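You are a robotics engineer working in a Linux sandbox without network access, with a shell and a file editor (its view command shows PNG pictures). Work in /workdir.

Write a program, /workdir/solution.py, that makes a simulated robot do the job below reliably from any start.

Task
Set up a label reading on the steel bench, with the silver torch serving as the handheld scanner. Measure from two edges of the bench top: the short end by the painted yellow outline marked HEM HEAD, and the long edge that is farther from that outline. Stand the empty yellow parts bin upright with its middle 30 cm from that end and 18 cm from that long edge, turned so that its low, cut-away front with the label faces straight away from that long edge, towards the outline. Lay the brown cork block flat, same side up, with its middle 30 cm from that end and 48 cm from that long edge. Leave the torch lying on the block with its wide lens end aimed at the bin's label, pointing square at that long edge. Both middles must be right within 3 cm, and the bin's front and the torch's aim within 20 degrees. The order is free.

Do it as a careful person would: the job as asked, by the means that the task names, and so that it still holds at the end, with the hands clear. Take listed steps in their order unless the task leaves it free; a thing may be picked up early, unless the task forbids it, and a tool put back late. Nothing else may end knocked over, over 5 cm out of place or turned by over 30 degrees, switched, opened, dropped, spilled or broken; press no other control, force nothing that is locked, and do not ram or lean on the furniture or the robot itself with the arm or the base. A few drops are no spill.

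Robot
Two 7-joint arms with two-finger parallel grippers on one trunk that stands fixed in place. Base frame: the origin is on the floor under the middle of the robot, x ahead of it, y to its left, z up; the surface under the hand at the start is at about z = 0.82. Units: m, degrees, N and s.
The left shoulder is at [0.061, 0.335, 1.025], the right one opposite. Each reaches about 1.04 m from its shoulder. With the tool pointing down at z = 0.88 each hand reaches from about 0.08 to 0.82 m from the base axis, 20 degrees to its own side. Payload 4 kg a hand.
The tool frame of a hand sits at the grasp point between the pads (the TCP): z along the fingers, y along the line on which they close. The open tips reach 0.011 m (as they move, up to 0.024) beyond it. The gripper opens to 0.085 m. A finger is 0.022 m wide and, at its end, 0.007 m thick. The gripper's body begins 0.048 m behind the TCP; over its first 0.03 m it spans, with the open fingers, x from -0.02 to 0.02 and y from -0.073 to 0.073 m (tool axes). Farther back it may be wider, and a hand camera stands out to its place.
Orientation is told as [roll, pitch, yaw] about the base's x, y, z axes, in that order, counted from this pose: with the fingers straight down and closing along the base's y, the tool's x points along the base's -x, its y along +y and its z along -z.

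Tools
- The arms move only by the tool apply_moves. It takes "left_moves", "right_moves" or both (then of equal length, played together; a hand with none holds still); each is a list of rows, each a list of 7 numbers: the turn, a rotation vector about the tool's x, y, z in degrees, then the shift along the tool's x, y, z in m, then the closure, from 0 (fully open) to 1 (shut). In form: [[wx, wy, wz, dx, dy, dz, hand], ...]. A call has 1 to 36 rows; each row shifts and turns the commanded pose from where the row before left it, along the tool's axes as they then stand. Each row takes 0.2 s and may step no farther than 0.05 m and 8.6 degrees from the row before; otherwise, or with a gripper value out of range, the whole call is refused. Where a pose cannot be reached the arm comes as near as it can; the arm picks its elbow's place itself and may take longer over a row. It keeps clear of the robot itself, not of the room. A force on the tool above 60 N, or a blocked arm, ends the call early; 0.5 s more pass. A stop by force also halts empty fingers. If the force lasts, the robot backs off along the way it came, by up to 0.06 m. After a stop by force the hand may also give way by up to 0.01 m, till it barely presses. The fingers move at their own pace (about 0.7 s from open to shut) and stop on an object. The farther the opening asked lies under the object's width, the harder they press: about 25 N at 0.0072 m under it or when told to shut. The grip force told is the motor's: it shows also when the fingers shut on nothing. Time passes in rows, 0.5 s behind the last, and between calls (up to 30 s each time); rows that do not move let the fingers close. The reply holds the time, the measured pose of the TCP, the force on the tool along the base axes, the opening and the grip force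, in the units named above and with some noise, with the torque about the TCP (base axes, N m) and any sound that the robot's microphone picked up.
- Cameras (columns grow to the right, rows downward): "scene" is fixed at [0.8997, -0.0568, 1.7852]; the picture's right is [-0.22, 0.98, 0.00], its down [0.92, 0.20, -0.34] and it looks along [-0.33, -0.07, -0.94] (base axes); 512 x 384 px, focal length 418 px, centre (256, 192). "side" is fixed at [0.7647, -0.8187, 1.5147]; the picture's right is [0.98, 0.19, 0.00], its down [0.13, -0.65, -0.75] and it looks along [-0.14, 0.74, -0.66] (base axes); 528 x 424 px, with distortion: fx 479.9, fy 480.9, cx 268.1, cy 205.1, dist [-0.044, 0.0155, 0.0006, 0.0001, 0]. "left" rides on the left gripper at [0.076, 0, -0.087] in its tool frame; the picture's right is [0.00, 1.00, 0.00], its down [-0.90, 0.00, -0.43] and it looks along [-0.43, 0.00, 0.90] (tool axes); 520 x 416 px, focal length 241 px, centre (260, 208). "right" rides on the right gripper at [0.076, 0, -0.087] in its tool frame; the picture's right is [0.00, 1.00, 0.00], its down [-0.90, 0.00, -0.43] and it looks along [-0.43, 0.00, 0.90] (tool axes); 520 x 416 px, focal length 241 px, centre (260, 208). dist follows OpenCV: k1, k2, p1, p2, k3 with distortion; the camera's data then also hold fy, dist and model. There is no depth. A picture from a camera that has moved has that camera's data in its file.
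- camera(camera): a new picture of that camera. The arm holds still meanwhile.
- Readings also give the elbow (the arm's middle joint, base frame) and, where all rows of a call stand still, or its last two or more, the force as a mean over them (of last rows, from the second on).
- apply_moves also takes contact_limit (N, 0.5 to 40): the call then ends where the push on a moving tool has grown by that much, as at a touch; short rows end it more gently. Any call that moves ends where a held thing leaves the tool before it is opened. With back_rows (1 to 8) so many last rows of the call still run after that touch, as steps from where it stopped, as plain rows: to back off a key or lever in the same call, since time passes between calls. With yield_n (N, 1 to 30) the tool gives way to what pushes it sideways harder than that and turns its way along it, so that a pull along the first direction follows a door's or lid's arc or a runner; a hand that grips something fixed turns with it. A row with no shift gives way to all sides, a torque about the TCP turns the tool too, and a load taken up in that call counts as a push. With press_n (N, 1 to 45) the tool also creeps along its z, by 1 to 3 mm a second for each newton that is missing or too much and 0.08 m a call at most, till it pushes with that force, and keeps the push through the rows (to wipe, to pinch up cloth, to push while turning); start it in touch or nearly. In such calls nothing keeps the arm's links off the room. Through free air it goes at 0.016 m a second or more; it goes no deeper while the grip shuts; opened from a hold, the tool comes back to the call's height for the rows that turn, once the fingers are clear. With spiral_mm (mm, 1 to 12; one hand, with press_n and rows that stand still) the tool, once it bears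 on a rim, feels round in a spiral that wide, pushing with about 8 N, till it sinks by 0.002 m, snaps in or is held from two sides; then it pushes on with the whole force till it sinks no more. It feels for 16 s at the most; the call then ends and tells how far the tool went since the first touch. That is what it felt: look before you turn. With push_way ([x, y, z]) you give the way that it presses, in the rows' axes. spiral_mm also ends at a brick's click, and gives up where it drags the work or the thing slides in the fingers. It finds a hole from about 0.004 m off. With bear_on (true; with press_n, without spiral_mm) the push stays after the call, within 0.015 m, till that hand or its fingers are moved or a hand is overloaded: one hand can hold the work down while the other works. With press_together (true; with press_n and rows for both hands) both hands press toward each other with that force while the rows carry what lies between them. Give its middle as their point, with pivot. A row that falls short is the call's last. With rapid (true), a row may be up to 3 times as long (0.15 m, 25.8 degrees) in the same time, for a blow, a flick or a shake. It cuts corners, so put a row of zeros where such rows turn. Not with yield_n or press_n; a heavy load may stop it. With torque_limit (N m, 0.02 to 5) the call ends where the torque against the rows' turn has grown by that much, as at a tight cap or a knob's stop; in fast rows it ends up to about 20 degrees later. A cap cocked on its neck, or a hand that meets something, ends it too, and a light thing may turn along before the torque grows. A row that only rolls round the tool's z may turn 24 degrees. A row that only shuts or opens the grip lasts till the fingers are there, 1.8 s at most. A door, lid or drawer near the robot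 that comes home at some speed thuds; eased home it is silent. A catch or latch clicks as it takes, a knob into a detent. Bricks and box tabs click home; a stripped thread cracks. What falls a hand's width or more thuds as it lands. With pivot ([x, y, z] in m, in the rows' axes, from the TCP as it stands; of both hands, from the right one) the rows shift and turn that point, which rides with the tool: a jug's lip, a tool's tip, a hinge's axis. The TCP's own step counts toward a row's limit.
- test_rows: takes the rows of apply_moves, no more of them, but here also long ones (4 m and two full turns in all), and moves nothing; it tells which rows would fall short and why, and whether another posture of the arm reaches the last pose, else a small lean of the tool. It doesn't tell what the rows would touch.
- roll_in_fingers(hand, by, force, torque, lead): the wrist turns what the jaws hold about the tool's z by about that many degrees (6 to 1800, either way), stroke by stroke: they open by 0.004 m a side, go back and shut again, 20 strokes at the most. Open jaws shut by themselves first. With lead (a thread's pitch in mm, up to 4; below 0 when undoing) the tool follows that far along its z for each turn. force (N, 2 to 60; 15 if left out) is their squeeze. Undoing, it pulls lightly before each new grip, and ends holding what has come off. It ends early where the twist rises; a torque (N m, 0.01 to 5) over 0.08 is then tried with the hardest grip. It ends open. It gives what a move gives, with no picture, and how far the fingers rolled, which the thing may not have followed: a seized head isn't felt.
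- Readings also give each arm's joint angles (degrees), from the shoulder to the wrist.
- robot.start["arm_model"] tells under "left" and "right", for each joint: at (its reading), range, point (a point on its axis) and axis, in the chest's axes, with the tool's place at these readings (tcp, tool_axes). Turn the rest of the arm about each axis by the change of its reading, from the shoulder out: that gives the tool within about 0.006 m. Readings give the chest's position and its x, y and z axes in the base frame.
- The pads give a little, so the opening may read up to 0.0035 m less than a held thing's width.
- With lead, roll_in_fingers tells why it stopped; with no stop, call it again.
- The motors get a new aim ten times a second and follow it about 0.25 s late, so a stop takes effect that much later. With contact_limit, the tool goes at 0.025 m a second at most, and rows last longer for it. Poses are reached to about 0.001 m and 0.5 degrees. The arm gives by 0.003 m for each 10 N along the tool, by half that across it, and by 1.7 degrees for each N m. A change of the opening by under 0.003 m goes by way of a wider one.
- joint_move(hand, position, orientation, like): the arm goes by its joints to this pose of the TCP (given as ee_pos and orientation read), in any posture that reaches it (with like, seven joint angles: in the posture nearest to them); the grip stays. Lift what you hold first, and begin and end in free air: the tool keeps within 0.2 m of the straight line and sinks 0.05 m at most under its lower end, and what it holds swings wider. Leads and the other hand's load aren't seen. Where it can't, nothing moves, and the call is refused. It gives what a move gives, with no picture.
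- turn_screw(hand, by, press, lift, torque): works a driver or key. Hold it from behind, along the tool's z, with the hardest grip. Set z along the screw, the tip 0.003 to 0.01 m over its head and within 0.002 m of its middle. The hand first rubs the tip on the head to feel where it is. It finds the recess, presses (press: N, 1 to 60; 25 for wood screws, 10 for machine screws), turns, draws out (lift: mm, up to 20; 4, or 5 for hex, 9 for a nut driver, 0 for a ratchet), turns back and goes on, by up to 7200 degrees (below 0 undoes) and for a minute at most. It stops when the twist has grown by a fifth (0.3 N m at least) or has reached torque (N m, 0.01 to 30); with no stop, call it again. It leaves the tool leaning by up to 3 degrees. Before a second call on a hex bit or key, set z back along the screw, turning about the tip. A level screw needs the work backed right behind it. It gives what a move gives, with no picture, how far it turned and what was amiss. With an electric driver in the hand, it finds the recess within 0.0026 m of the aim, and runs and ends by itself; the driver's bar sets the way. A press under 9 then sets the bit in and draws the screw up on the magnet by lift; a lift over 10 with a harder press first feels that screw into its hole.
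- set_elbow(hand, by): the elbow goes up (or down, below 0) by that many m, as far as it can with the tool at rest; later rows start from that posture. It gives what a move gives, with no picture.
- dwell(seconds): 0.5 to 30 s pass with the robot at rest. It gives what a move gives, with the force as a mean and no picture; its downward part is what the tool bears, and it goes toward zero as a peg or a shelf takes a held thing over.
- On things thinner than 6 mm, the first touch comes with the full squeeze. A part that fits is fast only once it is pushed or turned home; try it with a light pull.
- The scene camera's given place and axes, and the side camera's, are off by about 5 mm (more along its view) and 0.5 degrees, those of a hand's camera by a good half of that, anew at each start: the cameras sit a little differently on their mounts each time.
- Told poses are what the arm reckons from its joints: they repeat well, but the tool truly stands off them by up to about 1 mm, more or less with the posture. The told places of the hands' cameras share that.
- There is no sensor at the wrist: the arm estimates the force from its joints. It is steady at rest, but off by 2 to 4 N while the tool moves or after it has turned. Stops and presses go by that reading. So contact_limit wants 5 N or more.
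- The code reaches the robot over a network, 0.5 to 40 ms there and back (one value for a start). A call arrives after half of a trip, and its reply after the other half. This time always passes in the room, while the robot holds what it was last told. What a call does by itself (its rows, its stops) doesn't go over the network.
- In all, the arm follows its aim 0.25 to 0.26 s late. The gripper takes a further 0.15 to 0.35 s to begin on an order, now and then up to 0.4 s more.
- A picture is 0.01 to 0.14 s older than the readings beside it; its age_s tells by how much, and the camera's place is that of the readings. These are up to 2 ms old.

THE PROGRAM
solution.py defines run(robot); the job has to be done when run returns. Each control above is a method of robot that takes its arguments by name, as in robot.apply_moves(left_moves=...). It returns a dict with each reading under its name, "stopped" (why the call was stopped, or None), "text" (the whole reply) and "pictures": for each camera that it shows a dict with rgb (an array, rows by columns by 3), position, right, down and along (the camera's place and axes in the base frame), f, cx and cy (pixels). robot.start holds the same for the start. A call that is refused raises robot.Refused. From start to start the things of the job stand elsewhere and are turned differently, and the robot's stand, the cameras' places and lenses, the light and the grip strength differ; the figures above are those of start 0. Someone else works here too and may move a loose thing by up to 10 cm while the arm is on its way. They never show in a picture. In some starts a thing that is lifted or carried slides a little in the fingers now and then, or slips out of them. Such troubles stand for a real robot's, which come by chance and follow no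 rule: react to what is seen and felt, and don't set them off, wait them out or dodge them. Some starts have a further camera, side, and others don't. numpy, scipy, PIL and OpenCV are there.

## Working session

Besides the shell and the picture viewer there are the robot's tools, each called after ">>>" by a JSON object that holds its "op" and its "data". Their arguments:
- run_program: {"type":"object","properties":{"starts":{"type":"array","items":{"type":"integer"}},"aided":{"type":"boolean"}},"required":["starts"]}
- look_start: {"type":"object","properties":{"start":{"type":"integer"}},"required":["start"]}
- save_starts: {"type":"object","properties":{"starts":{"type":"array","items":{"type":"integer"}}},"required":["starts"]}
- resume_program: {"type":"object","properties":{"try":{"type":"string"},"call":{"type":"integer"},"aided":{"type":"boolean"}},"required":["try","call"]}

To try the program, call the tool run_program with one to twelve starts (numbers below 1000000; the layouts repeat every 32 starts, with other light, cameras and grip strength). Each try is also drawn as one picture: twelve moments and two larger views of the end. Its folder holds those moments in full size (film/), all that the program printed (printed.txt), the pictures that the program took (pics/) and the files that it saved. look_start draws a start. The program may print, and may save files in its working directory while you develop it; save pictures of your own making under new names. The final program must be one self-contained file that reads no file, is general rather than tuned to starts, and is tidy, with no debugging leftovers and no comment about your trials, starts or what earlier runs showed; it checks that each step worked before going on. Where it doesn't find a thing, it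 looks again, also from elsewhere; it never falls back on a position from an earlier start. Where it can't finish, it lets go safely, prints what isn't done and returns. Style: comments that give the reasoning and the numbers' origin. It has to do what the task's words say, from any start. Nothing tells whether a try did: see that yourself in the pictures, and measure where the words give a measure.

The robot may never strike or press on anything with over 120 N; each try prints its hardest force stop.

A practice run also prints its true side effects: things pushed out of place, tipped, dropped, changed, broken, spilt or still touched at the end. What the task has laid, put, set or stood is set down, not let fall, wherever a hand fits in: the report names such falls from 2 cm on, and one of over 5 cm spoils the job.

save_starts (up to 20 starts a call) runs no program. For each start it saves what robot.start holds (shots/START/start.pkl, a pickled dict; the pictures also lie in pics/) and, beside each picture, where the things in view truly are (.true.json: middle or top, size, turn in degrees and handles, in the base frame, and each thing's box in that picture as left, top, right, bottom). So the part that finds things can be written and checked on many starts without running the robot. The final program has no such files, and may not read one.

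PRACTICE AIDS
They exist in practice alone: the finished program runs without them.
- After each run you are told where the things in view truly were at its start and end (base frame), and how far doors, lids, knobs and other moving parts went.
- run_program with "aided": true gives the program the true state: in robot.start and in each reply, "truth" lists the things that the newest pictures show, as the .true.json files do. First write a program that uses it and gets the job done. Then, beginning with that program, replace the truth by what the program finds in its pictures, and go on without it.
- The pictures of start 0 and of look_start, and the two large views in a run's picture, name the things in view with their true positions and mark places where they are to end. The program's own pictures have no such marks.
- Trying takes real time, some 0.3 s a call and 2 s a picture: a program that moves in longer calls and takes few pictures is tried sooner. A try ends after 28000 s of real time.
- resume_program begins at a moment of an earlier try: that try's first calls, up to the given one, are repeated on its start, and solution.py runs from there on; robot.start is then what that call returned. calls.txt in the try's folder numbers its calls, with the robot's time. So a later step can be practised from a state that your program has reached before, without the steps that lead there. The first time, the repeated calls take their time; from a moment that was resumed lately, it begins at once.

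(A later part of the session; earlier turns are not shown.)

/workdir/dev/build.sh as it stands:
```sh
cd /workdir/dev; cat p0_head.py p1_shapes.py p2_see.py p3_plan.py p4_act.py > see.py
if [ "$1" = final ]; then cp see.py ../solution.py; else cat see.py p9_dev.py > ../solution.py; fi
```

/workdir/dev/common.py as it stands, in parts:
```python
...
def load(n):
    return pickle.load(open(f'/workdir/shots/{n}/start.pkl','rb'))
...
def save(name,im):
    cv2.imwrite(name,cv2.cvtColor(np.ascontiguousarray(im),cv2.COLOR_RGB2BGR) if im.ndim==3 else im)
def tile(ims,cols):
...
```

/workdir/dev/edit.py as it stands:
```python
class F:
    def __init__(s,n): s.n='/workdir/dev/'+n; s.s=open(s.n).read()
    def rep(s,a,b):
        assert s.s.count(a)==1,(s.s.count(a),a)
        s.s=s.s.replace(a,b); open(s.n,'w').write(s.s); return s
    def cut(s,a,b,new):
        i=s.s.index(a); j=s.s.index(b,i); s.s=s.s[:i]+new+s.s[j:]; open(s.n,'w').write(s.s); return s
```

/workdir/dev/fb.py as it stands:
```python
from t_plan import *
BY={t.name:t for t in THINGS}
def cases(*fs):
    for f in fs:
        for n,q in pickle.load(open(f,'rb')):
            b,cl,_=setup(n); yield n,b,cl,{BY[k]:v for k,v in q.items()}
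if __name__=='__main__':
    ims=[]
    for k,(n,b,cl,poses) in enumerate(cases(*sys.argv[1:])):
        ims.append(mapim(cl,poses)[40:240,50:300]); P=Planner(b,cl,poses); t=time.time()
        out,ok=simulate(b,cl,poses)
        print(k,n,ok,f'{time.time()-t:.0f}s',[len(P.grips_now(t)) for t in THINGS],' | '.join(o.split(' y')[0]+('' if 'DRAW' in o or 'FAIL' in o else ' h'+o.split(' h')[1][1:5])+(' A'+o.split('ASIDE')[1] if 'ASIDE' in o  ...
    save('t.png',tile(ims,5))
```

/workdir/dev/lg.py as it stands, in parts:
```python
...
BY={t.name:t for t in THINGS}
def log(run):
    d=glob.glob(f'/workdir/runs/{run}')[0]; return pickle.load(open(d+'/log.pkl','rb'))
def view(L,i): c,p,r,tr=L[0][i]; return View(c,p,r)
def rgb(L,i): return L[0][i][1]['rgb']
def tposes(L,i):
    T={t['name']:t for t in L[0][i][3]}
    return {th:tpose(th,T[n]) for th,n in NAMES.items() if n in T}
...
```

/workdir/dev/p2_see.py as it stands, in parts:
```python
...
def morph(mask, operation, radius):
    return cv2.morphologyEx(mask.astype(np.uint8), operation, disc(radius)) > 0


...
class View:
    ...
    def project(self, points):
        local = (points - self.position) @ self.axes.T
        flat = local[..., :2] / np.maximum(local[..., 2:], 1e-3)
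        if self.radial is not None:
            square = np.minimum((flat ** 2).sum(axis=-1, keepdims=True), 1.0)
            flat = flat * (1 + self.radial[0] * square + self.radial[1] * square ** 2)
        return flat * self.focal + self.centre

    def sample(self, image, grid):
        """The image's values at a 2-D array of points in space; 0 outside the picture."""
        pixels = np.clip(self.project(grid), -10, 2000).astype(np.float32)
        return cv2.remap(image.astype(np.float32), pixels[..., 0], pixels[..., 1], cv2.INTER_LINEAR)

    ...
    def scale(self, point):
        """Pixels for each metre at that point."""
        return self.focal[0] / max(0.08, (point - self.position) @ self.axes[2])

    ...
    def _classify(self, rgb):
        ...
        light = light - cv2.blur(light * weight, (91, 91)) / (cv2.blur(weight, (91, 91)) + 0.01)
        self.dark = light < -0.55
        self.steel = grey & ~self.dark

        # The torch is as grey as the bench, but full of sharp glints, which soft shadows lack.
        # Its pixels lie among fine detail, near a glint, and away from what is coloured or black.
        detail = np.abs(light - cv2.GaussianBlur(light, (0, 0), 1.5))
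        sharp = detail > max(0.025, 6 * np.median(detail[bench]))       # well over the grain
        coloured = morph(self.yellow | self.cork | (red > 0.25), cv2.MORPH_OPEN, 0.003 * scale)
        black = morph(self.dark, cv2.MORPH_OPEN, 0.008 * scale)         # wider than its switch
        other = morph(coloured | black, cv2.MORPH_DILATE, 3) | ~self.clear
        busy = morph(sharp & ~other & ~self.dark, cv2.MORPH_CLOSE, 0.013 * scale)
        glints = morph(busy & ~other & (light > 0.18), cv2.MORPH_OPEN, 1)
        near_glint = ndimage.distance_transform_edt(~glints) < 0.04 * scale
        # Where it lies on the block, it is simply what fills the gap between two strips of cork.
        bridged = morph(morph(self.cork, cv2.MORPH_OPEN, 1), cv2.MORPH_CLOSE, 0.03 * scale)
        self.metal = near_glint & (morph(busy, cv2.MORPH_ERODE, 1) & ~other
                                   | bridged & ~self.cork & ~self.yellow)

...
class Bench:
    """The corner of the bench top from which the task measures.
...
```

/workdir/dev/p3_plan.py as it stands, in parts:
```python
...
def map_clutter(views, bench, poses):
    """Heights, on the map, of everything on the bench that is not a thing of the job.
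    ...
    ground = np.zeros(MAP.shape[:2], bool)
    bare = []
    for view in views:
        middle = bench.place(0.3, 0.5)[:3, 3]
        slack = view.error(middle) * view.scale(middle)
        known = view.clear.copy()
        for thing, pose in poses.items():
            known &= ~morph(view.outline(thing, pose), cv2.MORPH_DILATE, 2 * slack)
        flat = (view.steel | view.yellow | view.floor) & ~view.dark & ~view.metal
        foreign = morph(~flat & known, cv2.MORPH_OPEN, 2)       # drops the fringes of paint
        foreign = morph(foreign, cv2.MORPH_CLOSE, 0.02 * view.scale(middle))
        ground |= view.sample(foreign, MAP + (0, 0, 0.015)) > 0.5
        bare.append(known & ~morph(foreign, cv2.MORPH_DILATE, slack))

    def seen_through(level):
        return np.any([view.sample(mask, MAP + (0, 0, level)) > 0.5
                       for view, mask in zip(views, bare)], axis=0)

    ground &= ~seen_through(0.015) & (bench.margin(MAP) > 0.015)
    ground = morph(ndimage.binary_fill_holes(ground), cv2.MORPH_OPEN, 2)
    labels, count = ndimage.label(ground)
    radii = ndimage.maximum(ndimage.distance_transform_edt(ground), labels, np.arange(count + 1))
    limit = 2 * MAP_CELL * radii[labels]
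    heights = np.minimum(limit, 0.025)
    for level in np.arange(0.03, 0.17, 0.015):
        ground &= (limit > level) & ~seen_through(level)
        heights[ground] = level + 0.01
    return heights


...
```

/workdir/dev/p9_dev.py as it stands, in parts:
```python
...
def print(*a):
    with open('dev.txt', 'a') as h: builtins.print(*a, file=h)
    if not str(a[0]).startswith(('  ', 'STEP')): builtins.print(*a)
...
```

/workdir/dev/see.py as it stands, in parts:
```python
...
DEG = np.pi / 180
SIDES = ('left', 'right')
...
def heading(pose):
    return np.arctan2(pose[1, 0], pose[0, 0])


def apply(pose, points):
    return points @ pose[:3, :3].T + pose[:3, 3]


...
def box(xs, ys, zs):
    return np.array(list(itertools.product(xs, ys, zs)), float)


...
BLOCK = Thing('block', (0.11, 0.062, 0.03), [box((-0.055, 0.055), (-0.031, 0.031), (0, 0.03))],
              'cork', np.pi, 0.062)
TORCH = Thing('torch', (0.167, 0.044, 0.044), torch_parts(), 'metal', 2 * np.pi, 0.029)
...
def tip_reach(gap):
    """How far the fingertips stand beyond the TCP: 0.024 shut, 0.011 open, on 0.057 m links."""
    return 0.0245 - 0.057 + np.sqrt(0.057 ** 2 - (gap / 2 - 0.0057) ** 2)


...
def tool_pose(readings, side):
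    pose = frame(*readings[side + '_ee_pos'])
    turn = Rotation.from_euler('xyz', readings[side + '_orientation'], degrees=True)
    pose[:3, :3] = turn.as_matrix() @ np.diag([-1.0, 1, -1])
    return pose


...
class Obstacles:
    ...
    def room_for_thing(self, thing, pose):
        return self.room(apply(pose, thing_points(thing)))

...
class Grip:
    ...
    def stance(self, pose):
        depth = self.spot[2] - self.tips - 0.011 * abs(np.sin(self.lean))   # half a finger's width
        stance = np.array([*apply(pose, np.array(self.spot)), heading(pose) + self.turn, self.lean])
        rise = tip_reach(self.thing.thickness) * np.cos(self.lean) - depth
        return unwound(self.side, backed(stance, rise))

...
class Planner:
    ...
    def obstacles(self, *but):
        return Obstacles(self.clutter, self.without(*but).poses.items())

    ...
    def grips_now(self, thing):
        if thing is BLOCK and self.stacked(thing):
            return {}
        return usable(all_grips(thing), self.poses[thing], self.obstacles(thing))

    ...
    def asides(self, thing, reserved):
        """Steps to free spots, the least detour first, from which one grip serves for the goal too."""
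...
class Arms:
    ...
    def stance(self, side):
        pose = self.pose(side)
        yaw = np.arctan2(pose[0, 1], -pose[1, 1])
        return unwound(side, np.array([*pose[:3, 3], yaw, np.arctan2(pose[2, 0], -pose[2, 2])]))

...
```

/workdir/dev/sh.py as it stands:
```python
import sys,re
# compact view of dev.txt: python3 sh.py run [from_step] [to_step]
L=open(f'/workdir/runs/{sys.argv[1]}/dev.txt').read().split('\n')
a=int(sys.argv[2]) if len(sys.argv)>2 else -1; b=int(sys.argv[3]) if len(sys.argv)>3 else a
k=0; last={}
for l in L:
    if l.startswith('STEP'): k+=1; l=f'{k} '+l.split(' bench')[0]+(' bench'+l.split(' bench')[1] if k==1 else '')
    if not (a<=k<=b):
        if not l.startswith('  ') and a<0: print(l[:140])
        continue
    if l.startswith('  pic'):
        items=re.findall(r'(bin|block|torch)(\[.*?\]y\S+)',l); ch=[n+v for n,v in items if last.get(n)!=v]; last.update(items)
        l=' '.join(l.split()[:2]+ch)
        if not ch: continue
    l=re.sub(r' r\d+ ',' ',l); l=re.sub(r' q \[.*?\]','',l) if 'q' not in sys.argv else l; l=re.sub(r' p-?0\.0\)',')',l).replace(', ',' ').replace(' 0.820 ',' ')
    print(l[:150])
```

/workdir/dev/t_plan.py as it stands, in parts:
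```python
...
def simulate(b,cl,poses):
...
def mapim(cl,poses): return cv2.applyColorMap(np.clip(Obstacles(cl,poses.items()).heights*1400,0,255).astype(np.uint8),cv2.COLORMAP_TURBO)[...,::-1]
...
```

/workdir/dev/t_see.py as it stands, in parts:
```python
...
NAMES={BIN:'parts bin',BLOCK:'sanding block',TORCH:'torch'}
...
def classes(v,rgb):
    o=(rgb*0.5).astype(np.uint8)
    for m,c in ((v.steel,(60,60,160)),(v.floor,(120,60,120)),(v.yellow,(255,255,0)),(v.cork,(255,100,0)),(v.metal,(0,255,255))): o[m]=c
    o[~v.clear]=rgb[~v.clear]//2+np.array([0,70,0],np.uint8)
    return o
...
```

View /workdir/runs/008_start2/film.png

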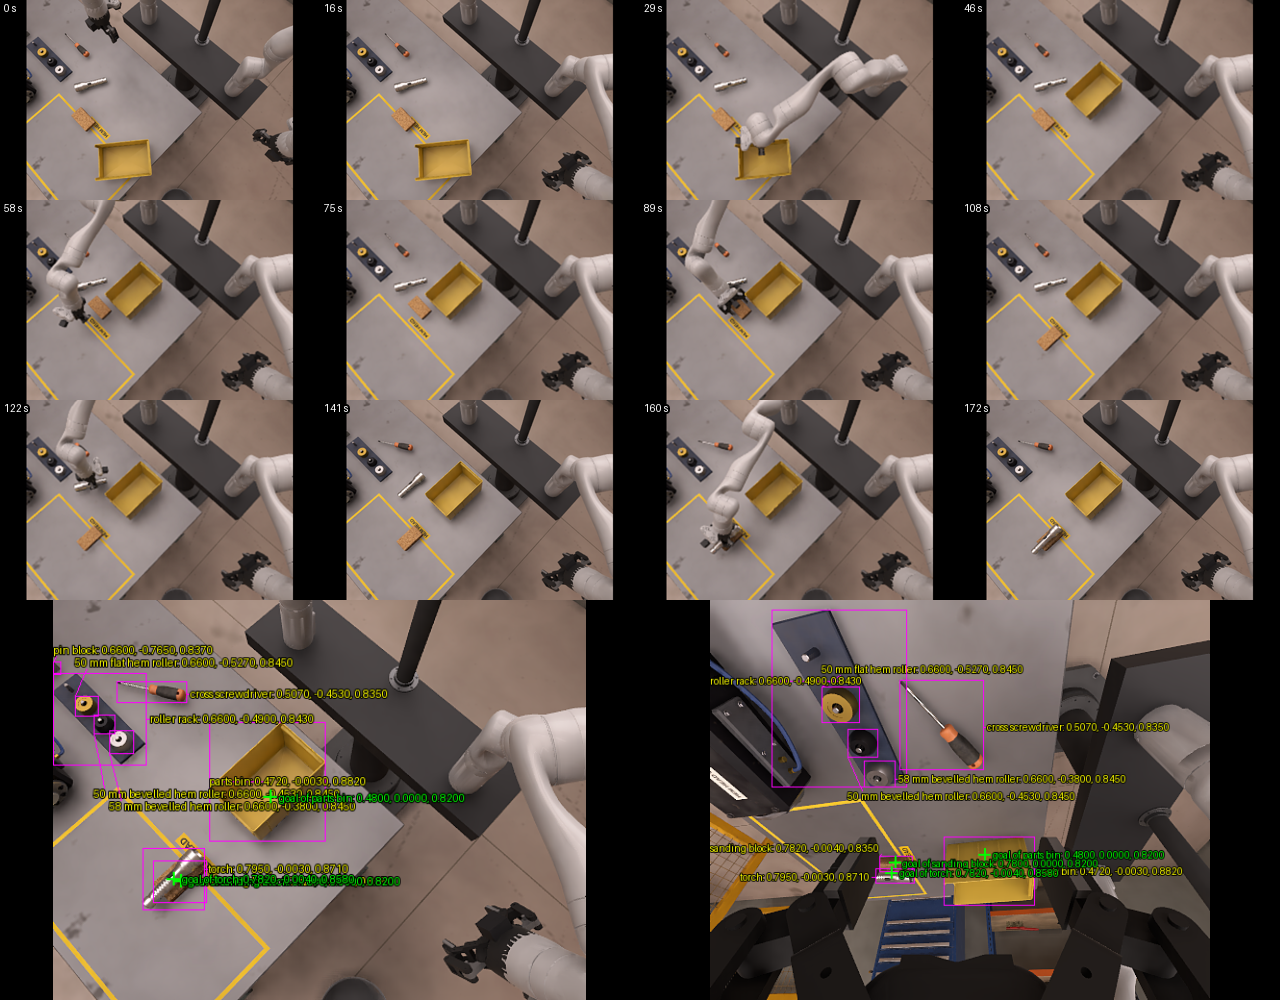

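```bash
cd /workdir/dev; python3 sh.py 008_start2 2 3 q | cut -c1-150; python3 sh.py 008_start4 4 q | head -14
```

```text
2 STEP block right draw lean15 yaw19 h0.000 to (0.708 -0.079 y91.5)
  mv t52.0 a r n16 [0.7103 -0.1095 1.0188] F [-0.5 1.1 -2.0] g 0.0305 0.0 q [19 44 0 48 0 73 0] 
pic11 right bin[0.472 -0.003 0.882]y90.0t0 block[0.743 -0.097 0.835]y-90.0t0 torch[0.595 -0.21 0.842]y-29.0t0
  fit_resting block (0.743 -0.098 y91.5) -> (0.743 -0.096 y91.5) m0.92 s208
  mv t55.6 a r n4 [0.7397 -0.0961 0.9063] F [-1.3 -1.8 -1.0] g 0.0305 0.0 q [19 53 0 51 0 62 0] 
  fit_resting block (0.743 -0.096 y91.5) -> (0.742 -0.097 y89.4) m0.92 s225
  mv t58.1 a r n6 [0.7471 -0.0946 0.8843] F [-0.8 1.9 -0.1] g 0.0305 0.1 q [19 55 0 51 0 59 0] 
  mv t61.1 a r n12 [0.7465 -0.0953 0.8674] F [0.9 -1.6 -1.3] g 0.0305 0.0 q [19 55 0 53 0 57 0] 
Looking again: the block is not under the fingertips.
  mv t63.0 a r n7 [0.7071 -0.1089 1.02] F [1.8 -0.9 -0.1] g 0.0305 0.1 q [18 43 0 49 0 73 0] 
  mv t66.8 a r n16 [0.4604 -0.5513 1.1598] F [2.4 -2.3 -0.6] g 0.0851 0.0 q [-28 28 25 55 -29 112 -56] 
pic13 scene block[0.648 -0.085 0.835]y-91.0t0
  FIND bin (0.473 -0.003 y1.0) m0.92 nv4
  FIND block (0.647 -0.085 y88.3) m0.85 nv4
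  fit_resting block (0.650 -0.085 y90.0) -> (0.646 -0.085 y85.8) m0.84 s55
  mv t71.5 a r n17 [0.5531 -0.1225 1.0984] F [2.3 -1.3 -0.7] g 0.0851 0.1 q [18 17 -7 80 3 64 -2] 
  mv t75.5 a r n17 [0.4602 -0.551 1.1606] F [5.1 -0.4 -2.4] g 0.0851 0.1 q [-27 28 28 54 -30 112 -55] 
  fit_resting block (0.650 -0.080 y80.0) -> (0.647 -0.085 y90.4) m0.92 s154
  FIND torch (0.594 -0.211 y-28.6) m0.85 nv4
3 STEP block right  lean37 yaw90 h0.020 to (0.779 -0.004 y0.0)
  mv t82.0 a r n25 [0.648 -0.2219 1.0184] F [-0.1 -0.9 -0.8] g 0.0851 0.1 q [-17 45 -23 58 -21 81 95] 
  fit_resting block (0.647 -0.085 y90.4) -> (0.648 -0.082 y90.4) m0.93 s159
  mv t83.6 a r n2 [0.6489 -0.1669 1.0204] F [0.7 -0.9 -0.5] g 0.0764 0.0 q [-5 43 -18 55 -13 80 84] 
  fit_resting block (0.648 -0.082 y90.4) -> (0.648 -0.086 y90.4) m0.92 s196
  mv t85.3 a r n5 [0.6485 -0.1157 0.9006] F [2.1 -0.1 -0.2] g 0.0764 0.1 q [0 48 -17 67 -14 62 86] 
  fit_resting block (0.648 -0.086 y90.4) -> (0.648 -0.082 y90.4) m0.91 s353
  mv t88.9 a r n14 [0.6483 -0.0855 0.8466] F [-0.4 0.2 -1.3] g 0.0764 0.0 q [3 53 -17 69 -13 55 85] 
  mv t90.7 a r n1 [0.6488 -0.086 0.8469] F [-2.4 -2.1 -0.5] g 0.0624 44.7 q [2 53 -17 69 -13 55 85] 
  mv t91.7 a r n2 [0.6477 -0.0865 0.8661] F [-1.5 -1.1 -1.1] g 0.0624 44.4 q [2 52 -17 67 -13 58 84] 
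  mv t95.4 a r n16 [0.7745 -0.0052 0.8669] F [-1.5 -1.7 -1.6] g 0.0624 45.0 q [38 61 28 46 -15 53 -23] 
pic21 right block[0.777 -0.005 0.855]y179.0t0
  fit_held block (0.779 -0.005 0.840 y-0.1 p-0.3) -> (0.774 -0.005 0.839 y-0.1 p7.7) m0.98 s235
  mv t96.3 a r n1 [0.7792 -0.005 0.8659] F [-3.1 -0.1 -1.4] g 0.0624 44.9 q [38 62 27 44 -15 54 -22] 
  mv t100.3 a r n17 [0.7797 -0.0036 0.8468] F [-0.2 -2.2 4.8] g 0.0624 44.6 q [38 64 27 45 -15 52 -23] 
  mv t101.8 a r n1 [0.7797 -0.0037 0.8469] F [1.6 0.0 -0.7] g 0.0759 0.1 q [38 64 27 46 -15 52 -23] 
  mv t103.9 a r n8 [0.6983 -0.0054 1.0153] F [1.7 -0.9 -1.5] g 0.0756 0.1 q [44 45 29 53 -10 63 -24] 
pic22 right block[0.782 -0.004 0.835]y179.0t0
  fit_resting block (0.779 -0.004 y0.0) -> (0.781 -0.002 y0.0) m0.92 s202
  mv t107.7 a r n16 [0.4584 -0.5492 1.1594] F [2.7 -1.1 -0.1] g 0.0848 0.1 q [-17 30 48 56 -38 116 -49] 
  FIND bin (0.473 -0.003 y1.0) m0.92 nv4
  FIND block (0.781 -0.006 y0.0) m0.82 nv4
  FIND torch (0.597 -0.212 y-28.6) m0.83 nv4Traceback (most recent call last):
  File "/workdir/dev/sh.py", line 4, in <module>
    a=int(sys.argv[2]) if len(sys.argv)>2 else -1; b=int(sys.argv[3]) if len(sys.argv)>3 else a
                                                     ~~~^^^^^^^^^^^^^
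ValueError: invalid literal for int() with base 10: 'q'
```

```bash
cd /workdir/dev; export OMP_NUM_THREADS=1; python3 -c "
from lg import *
L=log('008_start2')
for i in range(13,25): r=L[0][i][2]; print(i,L[0][i][0],r['t'],r['right_elbow'],r['left_ee_pos'],[ (t['centre'],t['yaw'],t['tilt']) for t in r.get('truth',[]) if 'screw' in t['name']])
"; ls ../runs/008_start2/pics | head -8; sed -n 36,60p ../runs/008_start2/calls.txt | tr '\n' ';'
```

```text
13 scene 66.8 [0.231, -0.4269, 1.3968] [0.4609, 0.4999, 1.1572] [([0.502, -0.45, 0.835], -90.0, 0)]
14 side 66.8 [0.231, -0.4269, 1.3968] [0.4609, 0.4999, 1.1572] [([0.502, -0.45, 0.835], -90.0, 0)]
15 left 66.8 [0.231, -0.4269, 1.3968] [0.4609, 0.4999, 1.1572] [([0.502, -0.45, 0.835], -90.0, 0)]
16 right 66.8 [0.231, -0.4269, 1.3968] [0.4609, 0.4999, 1.1572] [([0.502, -0.45, 0.835], -90.0, 0)]
17 right 71.5 [0.177, -0.298, 1.4281] [0.4606, 0.5004, 1.1573] [([0.502, -0.45, 0.835], -90.0, 0)]
18 right 82.0 [0.3419, -0.4241, 1.323] [0.4606, 0.5002, 1.1574] [([0.502, -0.45, 0.835], -90.0, 0)]
19 right 83.6 [0.3441, -0.3601, 1.3341] [0.4606, 0.5005, 1.1573] [([0.502, -0.45, 0.835], -90.0, 0)]
20 right 85.3 [0.3739, -0.336, 1.3051] [0.4607, 0.5002, 1.1573] [([0.502, -0.45, 0.835], -90.0, 0)]
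21 right 95.4 [0.3542, -0.1041, 1.223] [0.4609, 0.5, 1.1573] []
22 right 103.9 [0.279, -0.127, 1.321] [0.4609, 0.5001, 1.1572] []
23 scene 107.7 [0.262, -0.4009, 1.3871] [0.4609, 0.5003, 1.1572] [([0.502, -0.45, 0.835], -90.0, 0)]
24 side 107.7 [0.262, -0.4009, 1.3871] [0.4609, 0.5003, 1.1572] [([0.502, -0.45, 0.835], -90.0, 0)]
000_left.json
000_left.png
000_right.json
000_right.png
000_scene.json
000_scene.png
000_side.json
000_side.png
36 67.1 s camera;37 71.5 s apply_moves;38 71.5 s camera;39 75.5 s apply_moves;40 82.0 s apply_moves;41 82.0 s camera;42 83.6 s apply_moves;43 83.6 s camera;44 85.3 s apply_moves;45 85.3 s camera;46 88.9 s apply_moves;47 90.7 s apply_moves;48 91.7 s apply_moves;49 95.4 s apply_moves;50 95.4 s camera;51 96.3 s apply_moves;52 100.3 s apply_moves;53 101.8 s apply_moves;54 103.9 s apply_moves;55 103.9 s camera;56 107.7 s apply_moves;57 107.8 s camera;58 107.8 s camera;59 107.9 s camera;60 108.0 s camera;
```

```bash
cd /workdir/dev; export OMP_NUM_THREADS=1; python3 -c "
from lg import *
L=log('008_start2')
for i in range(26,33): r=L[0][i][2]; print(i,L[0][i][0],r['t'],[ (t['centre'],t['yaw'],t['tilt']) for t in r.get('truth',[]) if 'screw' in t['name']])
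import t_plan
save('t.png',tile([t_plan.mapim(L[2][k].astype(float),tposes(L,23)) for k in (2,3,4)],3))
"; python3 sh.py 008_start2 4 4 q | cut -c1-150 | head -16;  python3 sh.py 008_start4 4 4 q | head -14
```

```text
26 right 107.7 [([0.502, -0.45, 0.835], -90.0, 0)]
27 right 116.2 [([0.502, -0.45, 0.835], -90.0, 0)]
28 right 117.8 [([0.502, -0.45, 0.835], -90.0, 0)]
29 right 129.3 [([0.507, -0.453, 0.835], -60.0, 0)]
30 right 137.7 [([0.507, -0.453, 0.835], -60.0, 0)]
31 scene 140.9 [([0.507, -0.453, 0.835], -60.0, 0)]
32 side 140.9 [([0.507, -0.453, 0.835], -60.0, 0)]
4 STEP torch right  lean0 yaw151 h0.020 to (0.599 -0.204 y180.0)
  mv t116.2 a r n32 [0.5741 -0.201 1.0189] F [2.4 -2.0 0.0] g 0.0599 0.1 q [8 32 -10 68 6 81 133] 
pic27 right bin[0.472 -0.003 0.882]y90.0t0 block[0.782 -0.004 0.835]y179.0t0 torch[0.595 -0.21 0.842]y-29.0t0
  fit_resting torch (0.594 -0.211 y-28.6) -> (0.596 -0.211 y-27.9) m0.93 s164
  mv t117.8 a r n4 [0.5779 -0.2016 0.9044] F [1.9 -0.5 -0.6] g 0.0599 0.1 q [9 38 -9 80 6 63 134] 
  fit_resting torch (0.596 -0.211 y-27.9) -> (0.597 -0.211 y-28.6) m0.92 s207
  mv t121.1 a r n13 [0.5788 -0.2006 0.8489] F [-0.3 1.4 0.4] g 0.0599 0.2 q [9 42 -9 84 7 55 132] 
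  mv t122.4 a r n1 [0.5785 -0.2008 0.8489] F [0.0 -0.4 1.5] g 0.0297 44.4 q [9 42 -9 84 7 55 132] 
  mv t123.5 a r n3 [0.5781 -0.2019 0.8691] F [0.1 0.4 -2.0] g 0.0297 44.6 q [8 40 -9 83 7 57 132] 
  mv t129.3 a r n26 [0.6194 -0.2044 0.8692] F [-2.9 1.2 -1.7] g 0.0297 45.2 q [28 47 31 74 -24 66 4] 
pic29 right torch[0.601 -0.205 0.863]y179.0t0
  fit_held torch (0.598 -0.204 0.840 y-179.8 p-0.1) -> (0.600 -0.204 0.833 y-179.8 p3.9) m0.65 s97
  mv t130.2 a r n1 [0.6183 -0.2043 0.8691] F [-1.1 -0.4 -0.3] g 0.0297 45.1 q [28 46 31 74 -24 65 4] 
  mv t134.4 a r n17 [0.6191 -0.2044 0.8487] F [2.4 1.2 -2.8] g 0.0297 44.8 q [28 48 30 76 -25 63 4] stopped in row 17 (right hand): the force on the t
  mv t135.8 a r n1 [0.6191 -0.2044 0.8487] F [1.6 1.6 -2.4] g 0.0596 0.2 q [28 48 30 76 -25 63 4] 
  mv t137.7 a r n7 [0.6181 -0.2043 1.0207] F [-0.1 -0.5 -2.1] g 0.0596 0.1 q [27 39 31 58 -19 87 -1] 
4 STEP torch right  lean0 yaw-13 h0.020 to (0.522 -0.315 y-150.0)
  mv t106.2 a r n12 [0.5286 -0.3569 1.0198] F [-1.2 1.4 -0.1] g 0.0605 0.1 q [16 24 29 83 -12 76 2] 
pic26 right bin[0.48 0.005 0.882]y90.0t0 block[0.788 0.005 0.835]y180.0t0 torch[0.502 -0.353 0.842]y167.0t0
  fit_resting torch (0.508 -0.354 y167.3) -> (0.502 -0.346 y166.6) m0.89 s150
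  mv t107.8 a r n4 [0.5221 -0.3517 0.9047] F [-1.8 0.0 -0.6] g 0.0605 0.0 q [16 30 28 96 -16 57 4] 
  fit_resting torch (0.502 -0.346 y166.6) -> (0.500 -0.348 y167.3) m0.79 s200
  mv t111.2 a r n13 [0.5217 -0.3514 0.8487] F [1.2 -0.6 1.0] g 0.0605 0.1 q [14 35 25 100 -19 49 7] 
  mv t113.0 a r n1 [0.5215 -0.3513 0.8492] F [1.8 0.9 0.5] g 0.0297 42.6 q [14 35 25 100 -19 49 7] 
  mv t114.2 a r n3 [0.5211 -0.3522 0.8688] F [0.8 -0.8 -2.6] g 0.0297 42.2 q [14 33 26 100 -18 51 6] 
  mv t116.3 a r n8 [0.5401 -0.3049 0.8704] F [0.8 -0.2 3.6] g 0.024 8.7 q [13 34 15 95 -11 53 37] 
pic28 right torch[0.527 -0.312 0.842]y-151.0t1
  fit_held torch (0.522 -0.315 0.841 y-149.9 p-0.1) -> (0.523 -0.314 0.818 y-149.9 p-7.1) m0.52 s63
  mv t117.3 a r n1 [0.5417 -0.3048 0.8773] F [-0.1 0.4 15.8] g 0.0 32.7 q [13 34 16 94 -11 53 37] 
  mv t118.2 a r n1 [0.5417 -0.3047 0.8772] F [0.0 1.5 27.2] g 0.0 33.2 q [13 34 16 94 -10 53 36] 
```

View /workdir/dev/t.png

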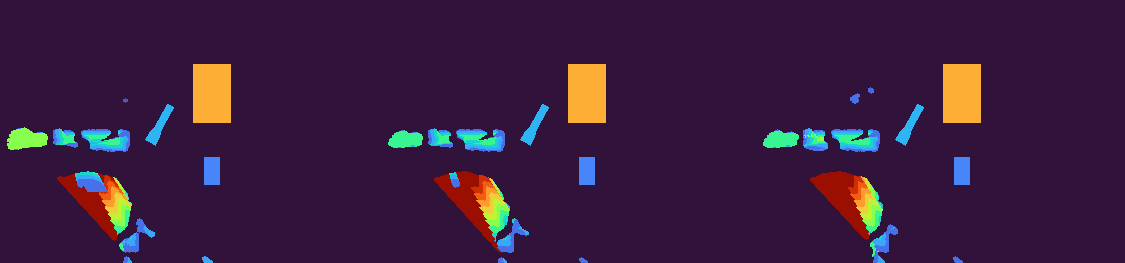

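```bash
cd /workdir/dev; export OMP_NUM_THREADS=1; cat >> lg.py <<'E'
def crop(v,im,p,r=0.15,size=200):
    c=v.project(p); h=r*v.scale(p)
    return cv2.warpAffine(im,np.array([[size/2/h,0,size/2-c[0]*size/2/h],[0,size/2/h,size/2-c[1]*size/2/h]]),(size,size),flags=cv2.INTER_NEAREST)
def surveys(L):
    out=[]
    for i,e in enumerate(L[0]):
        if e[0]=='scene': out.append(list(range(i,i+(4 if L[0][i+1][0]=='side' else 3))))
    return out
E
python3 -c "
from lg import *
a=[];b=[]
for r,ids,p in (('008_start2',(23,24,25,26),(0.502,-0.43,0.835)),('008_start4',(0,1,2,3),(0.4,-0.49,0.835))):
  L=log(r); p=np.array(p)
  for i in ids:
    v=view(L,i); a.append(crop(v,rgb(L,i),p)); b.append(crop(v,classes(v,rgb(L,i)),p))
save('t.png',tile(a+b,8))
"; for d in ../runs/00[68]*; do grep -c " side " $d/dev.txt; done | tr '\n' ' '
```

```text
7 5 11 6 6 13 6 8 6 6 8 4 9 7 10 7 
```

View /workdir/dev/t.png

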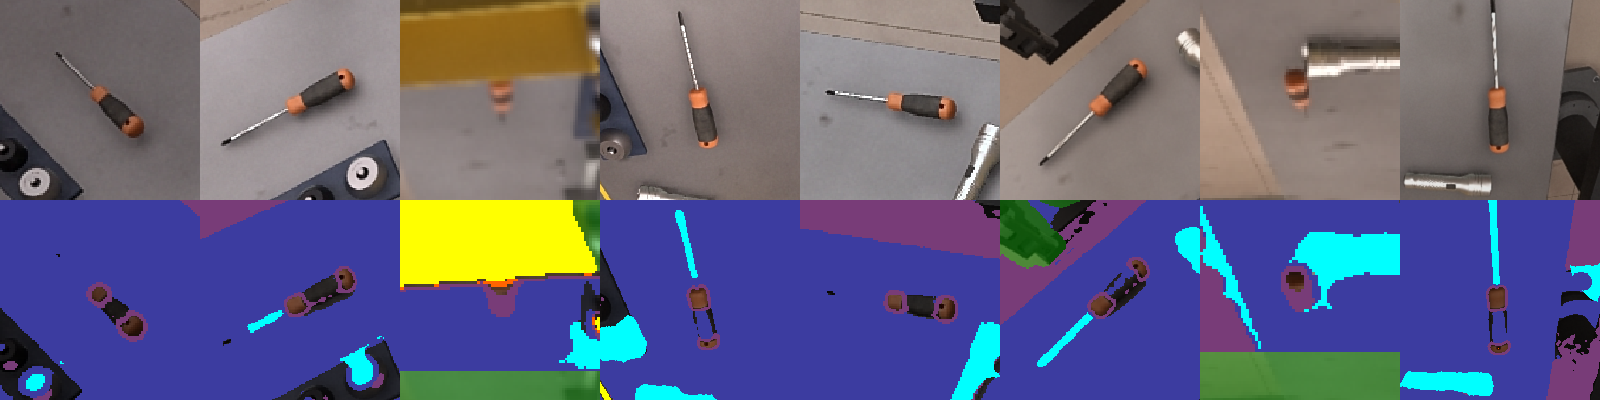

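```bash
cd /workdir/dev; export OMP_NUM_THREADS=1 OPENBLAS_NUM_THREADS=1; cat b.txt; cat > e.py <<'E'
from edit import F
f=F('p2_see.py')
f.rep("""        coloured = morph(""","""        self.bare = grey & (light > -0.25) & ~sharp
        coloured = morph(""")
f=F('p3_plan.py')
f.rep("""        flat = (view.steel | view.yellow | view.floor) & ~view.dark & ~view.metal
        foreign = morph(~flat & known, cv2.MORPH_OPEN, 2)       # drops the fringes of paint
        foreign = morph(foreign, cv2.MORPH_CLOSE, 0.02 * view.scale(middle))
""","""        flat = (view.steel | view.yellow | view.floor) & ~view.dark
        foreign = morph(~flat & known, cv2.MORPH_OPEN, 2)       # drops the fringes of paint
        foreign = morph(foreign | view.metal & known, cv2.MORPH_CLOSE, 0.02 * view.scale(middle))
""")
f.rep("""        bare.append(known & ~morph(foreign, cv2.MORPH_DILATE, slack))
""","""        paint = morph(view.yellow, cv2.MORPH_DILATE, 4)
        bare.append(known & morph((view.bare | paint) & ~foreign, cv2.MORPH_ERODE, slack))
""")
f.rep("cv2.MORPH_OPEN, 2)\n    labels","cv2.MORPH_OPEN, 1)\n    labels")
f.rep("heights = np.minimum(limit, 0.025)","heights = 0.03 * ground     # all counts as high as a tool's handle at the least")
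f.rep("np.arange(0.03, 0.17, 0.015)","np.arange(0.035, 0.17, 0.015)")
E
python3 e.py; sh build.sh; cat > t_cl.py <<'E'
from lg import *
import t_plan
ims=[]
for d in sorted(glob.glob('/workdir/runs/'+sys.argv[2]))[:int(sys.argv[4])]:
    L=log(os.path.basename(d)); S=surveys(L); ids=S[int(sys.argv[3])]
    V=[view(L,i) for i in ids if L[0][i][0]!=sys.argv[1]]; b=Bench(V); T={}
    for i in ids: T.update(tposes(L,i))
    for th in T: T[th][2,3]=0.85 if T[th][2,3]>0.828 else 0.82
    im=np.ascontiguousarray(t_plan.mapim(map_clutter(V,b,T),T)[30:250,20:320]); cv2.putText(im,d.split('start')[1],(5,15),0,.5,(255,255,255)); ims.append(im)
save('t.png',tile(ims,5))
E
python3 t_cl.py none '008*' 1 10; cp t.png u.png; python3 t_cl.py side '008*' 0 10; python3 -c "
import cv2,numpy as np; cv2.imwrite('t.png',np.vstack([cv2.imread('u.png'),cv2.imread('t.png')]))
from common import *
print([n for n in range(32) if 'side' not in load(n)['pictures']])"
```

```text
[]
```

View /workdir/dev/t.png

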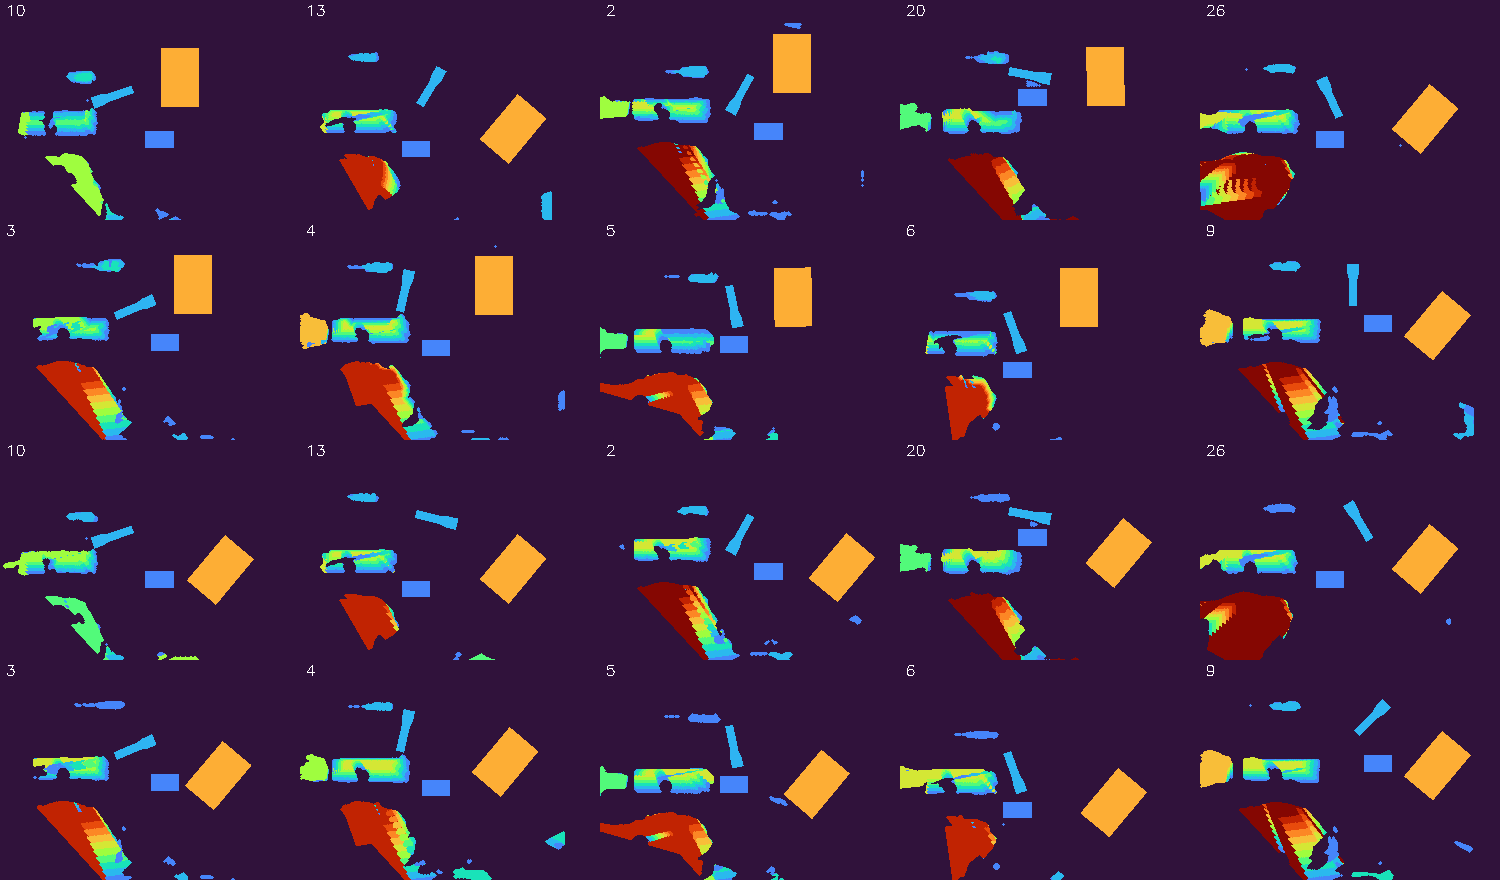

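```bash
cd /workdir/dev; export OMP_NUM_THREADS=1 OPENBLAS_NUM_THREADS=1; cp bad_near.pkl bad_near1.pkl; cat b.txt; python3 sh.py 008_start26 1 1 | sed -n 8,16p| cut -c1-120; python3 sh.py 008_start26 3 3 | sed -n 3,13p| cut -c1-120; python3 sh.py 008_start5 2 2 | grep fit_ | cut -c1-100;  cat > t2.py <<'E'
from fb import *
for k,(n,b,cl,poses) in enumerate(cases('bad_near1.pkl')):
    P=Planner(b,cl,poses); g=P.grips_now(TORCH); ob=P.obstacles(TORCH)
    print(k,poses[TORCH][:2,3]-poses[BLOCK][:2,3],round(heading(poses[TORCH])/DEG),'room',round(float(ob.room_for_thing(TORCH,poses[TORCH])),3),[(x.side[0],round(x.stance(poses[TORCH])[3]/DEG),round(x.lean/DEG),x.gap) for x in g][:6],len(list(P.asides(TORCH,[]))),[o[:40] for o in simulate(b,cl,poses)[0][:3]])
E
python3 t2.py
```

```text
  mv t37.9 a r n1 [0.5562 -0.1244 0.8487] F [1.3 -3.3 1.2] g 0.0295 31.0 
  mv t39.0 a r n3 [0.557 -0.1242 0.8695] F [0.3 -0.2 -1.9] g 0.0295 31.3 
  mv t41.2 a r n8 [0.6234 -0.2404 0.8734] F [0.5 -0.1 9.3] g 0.0161 9.9 
  mv t41.9 a r n1 [0.6243 -0.2409 0.8764] F [-0.9 -1.6 14.0] g 0.0 20.7 
  mv t43.8 a r n1 [0.6247 -0.2413 0.8763] F [0.1 -1.2 -1.8] g 0.0604 0.0 
Looking again: the right hand fell short.
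  mv t45.6 a r n6 [0.6223 -0.2416 1.0094] F [0.1 -1.5 -1.6] g 0.0604 0.1 
  mv t46.8 a r n1 [0.6225 -0.2414 1.0197] F [0.4 -2.6 -0.2] g 0.0852 0.0 
  mv t50.7 a r n17 [0.4599 -0.5505 1.1614] F [0.5 -1.5 -2.3] g 0.0852 0.0 
pic19 right bin[0.526 -0.049 0.882]y90.0t0 block[0.776 -0.251 0.835]y-90.0t0 torch[0.609 -0.25 0.842]y-155.0t0
  fit_resting block (0.777 -0.248 y86.9) -> (0.773 -0.250 y89.0) m0.91 s202
  mv t102.9 a r n4 [0.7694 -0.2507 0.9068] F [0.8 -1.7 0.4] g 0.0295 0.1 
  fit_resting block (0.773 -0.250 y89.0) -> (0.773 -0.250 y90.0) m0.92 s224
  mv t109.2 a r n6 [0.7778 -0.249 0.8826] F [1.3 0.4 3.0] g 0.0295 0.1 
  mv t111.7 a r n10 [0.7777 -0.2491 0.868] F [-2.0 0.8 -1.3] g 0.0295 0.1 
Looking again: the block is not under the fingertips.
  mv t113.6 a r n7 [0.7369 -0.2543 1.0195] F [-0.3 1.1 -2.2] g 0.0295 0.1 
  mv t117.1 a r n15 [0.4592 -0.5496 1.1603] F [-1.7 1.9 -3.4] g 0.0852 0.0 
pic21 scene block[0.827 -0.19 0.835]y-89.0t0
  FIND bin (0.526 -0.057 y1.5) m0.90 nv4
  fit_resting block (0.715 -0.233 y90.0) -> (0.720 -0.242 y91.0) m0.88 s189
  fit_resting block (0.720 -0.242 y91.0) -> (0.711 -0.240 y91.0) m0.88 s185
  fit_resting block (0.711 -0.240 y91.0) -> (0.721 -0.242 y91.0) m0.87 s189
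  fit_resting block (0.721 -0.242 y91.0) -> (0.711 -0.240 y91.0) m0.88 s185
  fit_resting block (0.711 -0.240 y91.0) -> (0.717 -0.242 y90.0) m0.89 s194
  fit_resting block (0.717 -0.242 y90.0) -> (0.711 -0.241 y90.0) m0.88 s186
  fit_resting block (0.711 -0.241 y90.0) -> (0.719 -0.241 y94.2) m0.88 s189
  fit_resting block (0.719 -0.241 y94.2) -> (0.711 -0.243 y90.0) m0.88 s187
0 [-0.12 -0.04] -109 room 0.025 [('l', -109, 18, 0.06), ('l', -109, 18, 0.045), ('l', -109, 25, 0.06), ('l', -109, 25, 0.045), ('l', -109, 31, 0.06), ('l', -109, 31, 0.045)] 0 ['bin:r l0 y-0>59 h0.020 g0.050', 'bin:r l0 y59>-0 h0.020 g0.050', 'bin:r l0 y-0>59 h0.020 g0.050']
1 [-0.08 -0.02] 126 room 0.004 [] 0 ['DRAW torch r lean15 [-0.03  0.04]', 'DRAW torch l lean15 [ 0.01 -0.02]', 'DRAW torch l lean15 [-0.01  0.02]']
2 [-0.11 -0.02] 104 room 0.034 [] 0 ['DRAW torch r lean15 [ 0.01 -0.05]', 'bin:r l0 y-1>59 h0.020 g0.050', 'bin:r l0 y59>-1 h0.020 g0.050']
3 [-0.1  -0.04] 132 room 0.016 [] 0 ['DRAW torch r lean15 [ 0.03 -0.03]', 'bin:r l0 y-1>59 h0.020 g0.050', 'bin:r l0 y59>-1 h0.020 g0.050']
4 [-0.11  0.  ] -100 room 0.036 [('l', -100, 18, 0.06), ('l', -100, 18, 0.045), ('l', -100, 25, 0.06), ('l', -100, 25, 0.045), ('l', -100, 31, 0.06), ('l', -100, 31, 0.045)] 0 ['bin:r l0 y1>60 h0.020 g0.050', 'bin:r l0 y60>1 h0.020 g0.050', 'bin:r l0 y1>60 h0.020 g0.050']
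```

```bash
cd /workdir/dev; export OMP_NUM_THREADS=1 OPENBLAS_NUM_THREADS=1; cat b.txt; cat > t3.py <<'E'
from lg import *
def est(v,r,pic):
    tool=tool_pose(r,v.name); gap=r[v.name+'_finger_gap']; reach=tip_reach(gap)
    ys=np.arange(-0.075,0.0751,0.0005); zs=np.arange(reach-0.045,reach,0.002)
    face=box([0.011],ys,zs).reshape(len(ys),len(zs),3)
    def mm(s):
        d=v.sample(v.dark,apply(tool,face+(0,s,0))); return np.abs(d-d[::-1]).sum()
    return min(np.arange(-0.012,0.0121,0.00025),key=mm)
for d in sorted(glob.glob('/workdir/runs/008*')):
    L=log(os.path.basename(d)); o=d[-7:]
    for side in SIDES:
        E=[];R=[]
        for nm,n,nv,th,guess,pose,m,_ in L[1]:
            c,p,r,tr=L[0][n-1]
            if nm=='fit_resting' and nv==1 and c==side and m>0.7:
                T={t['name']:t for t in tr}.get(NAMES[BY[th]])
                E.append(est(view(L,n-1),r,p)*1000)
                if T and T['tilt']<5: R.append(((pose[:3,3]-T['centre'])*(1,1,0))@tool_pose(r,side)[:3,:2]*1000)
        o+=f' | {side[0]} est {np.median(E):5.1f} [{min(E):5.1f} {max(E):5.1f}] err y {np.median(R,0)[1]:5.1f}+-{np.std(R,0)[1]:.1f} x {np.median(R,0)[0]:5.1f}'
    print(o)
E
python3 t3.py
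```

```text
0 L 2 torch [ 0.69 -0.18] -23  1 FAIL there is no clear way to move the torch
failed 1 of 200 [ 0 28 55 45 41 27  1  3] 960 s
start10 | l est   1.8 [  1.8   2.3] err y   1.2+-1.7 x  -0.6 | r est   0.3 [ -1.5   0.5] err y  -1.6+-0.7 x  -2.0
start13 | l est   2.1 [  2.0   2.3] err y   4.1+-1.0 x  -0.6 | r est   2.9 [-12.0   3.8] err y   2.5+-1.0 x   0.7
_start2 | l est   1.5 [  1.3   1.5] err y  -1.5+-2.3 x   6.8 | r est  -1.0 [ -1.7   0.5] err y  -0.6+-1.1 x  -0.6
start20 | l est  -1.2 [ -1.5  -1.0] err y  -1.8+-1.6 x   4.4 | r est   3.0 [-12.0   3.5] err y   2.9+-0.9 x   4.4
start26 | l est   0.3 [  0.0   0.3] err y   0.2+-0.5 x   0.1 | r est  -2.5 [ -3.0   1.5] err y  -2.7+-1.2 x  -2.3
_start3 | l est  -2.2 [ -2.5  -2.0] err y  -3.3+-0.9 x   1.0 | r est  -1.7 [ -1.7  -1.7] err y  -1.1+-0.6 x   0.9
_start4 | l est  -1.2 [ -1.7  -1.0] err y  -0.8+-0.3 x   1.5 | r est  -4.7 [ -5.2  -4.2] err y  -4.1+-1.2 x  -2.0
_start5 | l est  -0.9 [ -1.2  -0.7] err y  -1.3+-2.3 x   2.3 | r est   2.1 [  0.5   3.3] err y   2.9+-1.7 x  -5.3
_start6 | l est   0.3 [  0.3   1.0] err y   3.1+-0.7 x  -0.4 | r est   0.8 [  0.3   2.0] err y   0.1+-0.8 x  -2.0
_start9 | l est  -2.0 [ -3.0  -1.7] err y  -2.5+-1.1 x  -0.5 | r est   1.0 [  0.0   2.5] err y   0.7+-1.0 x   2.0
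```

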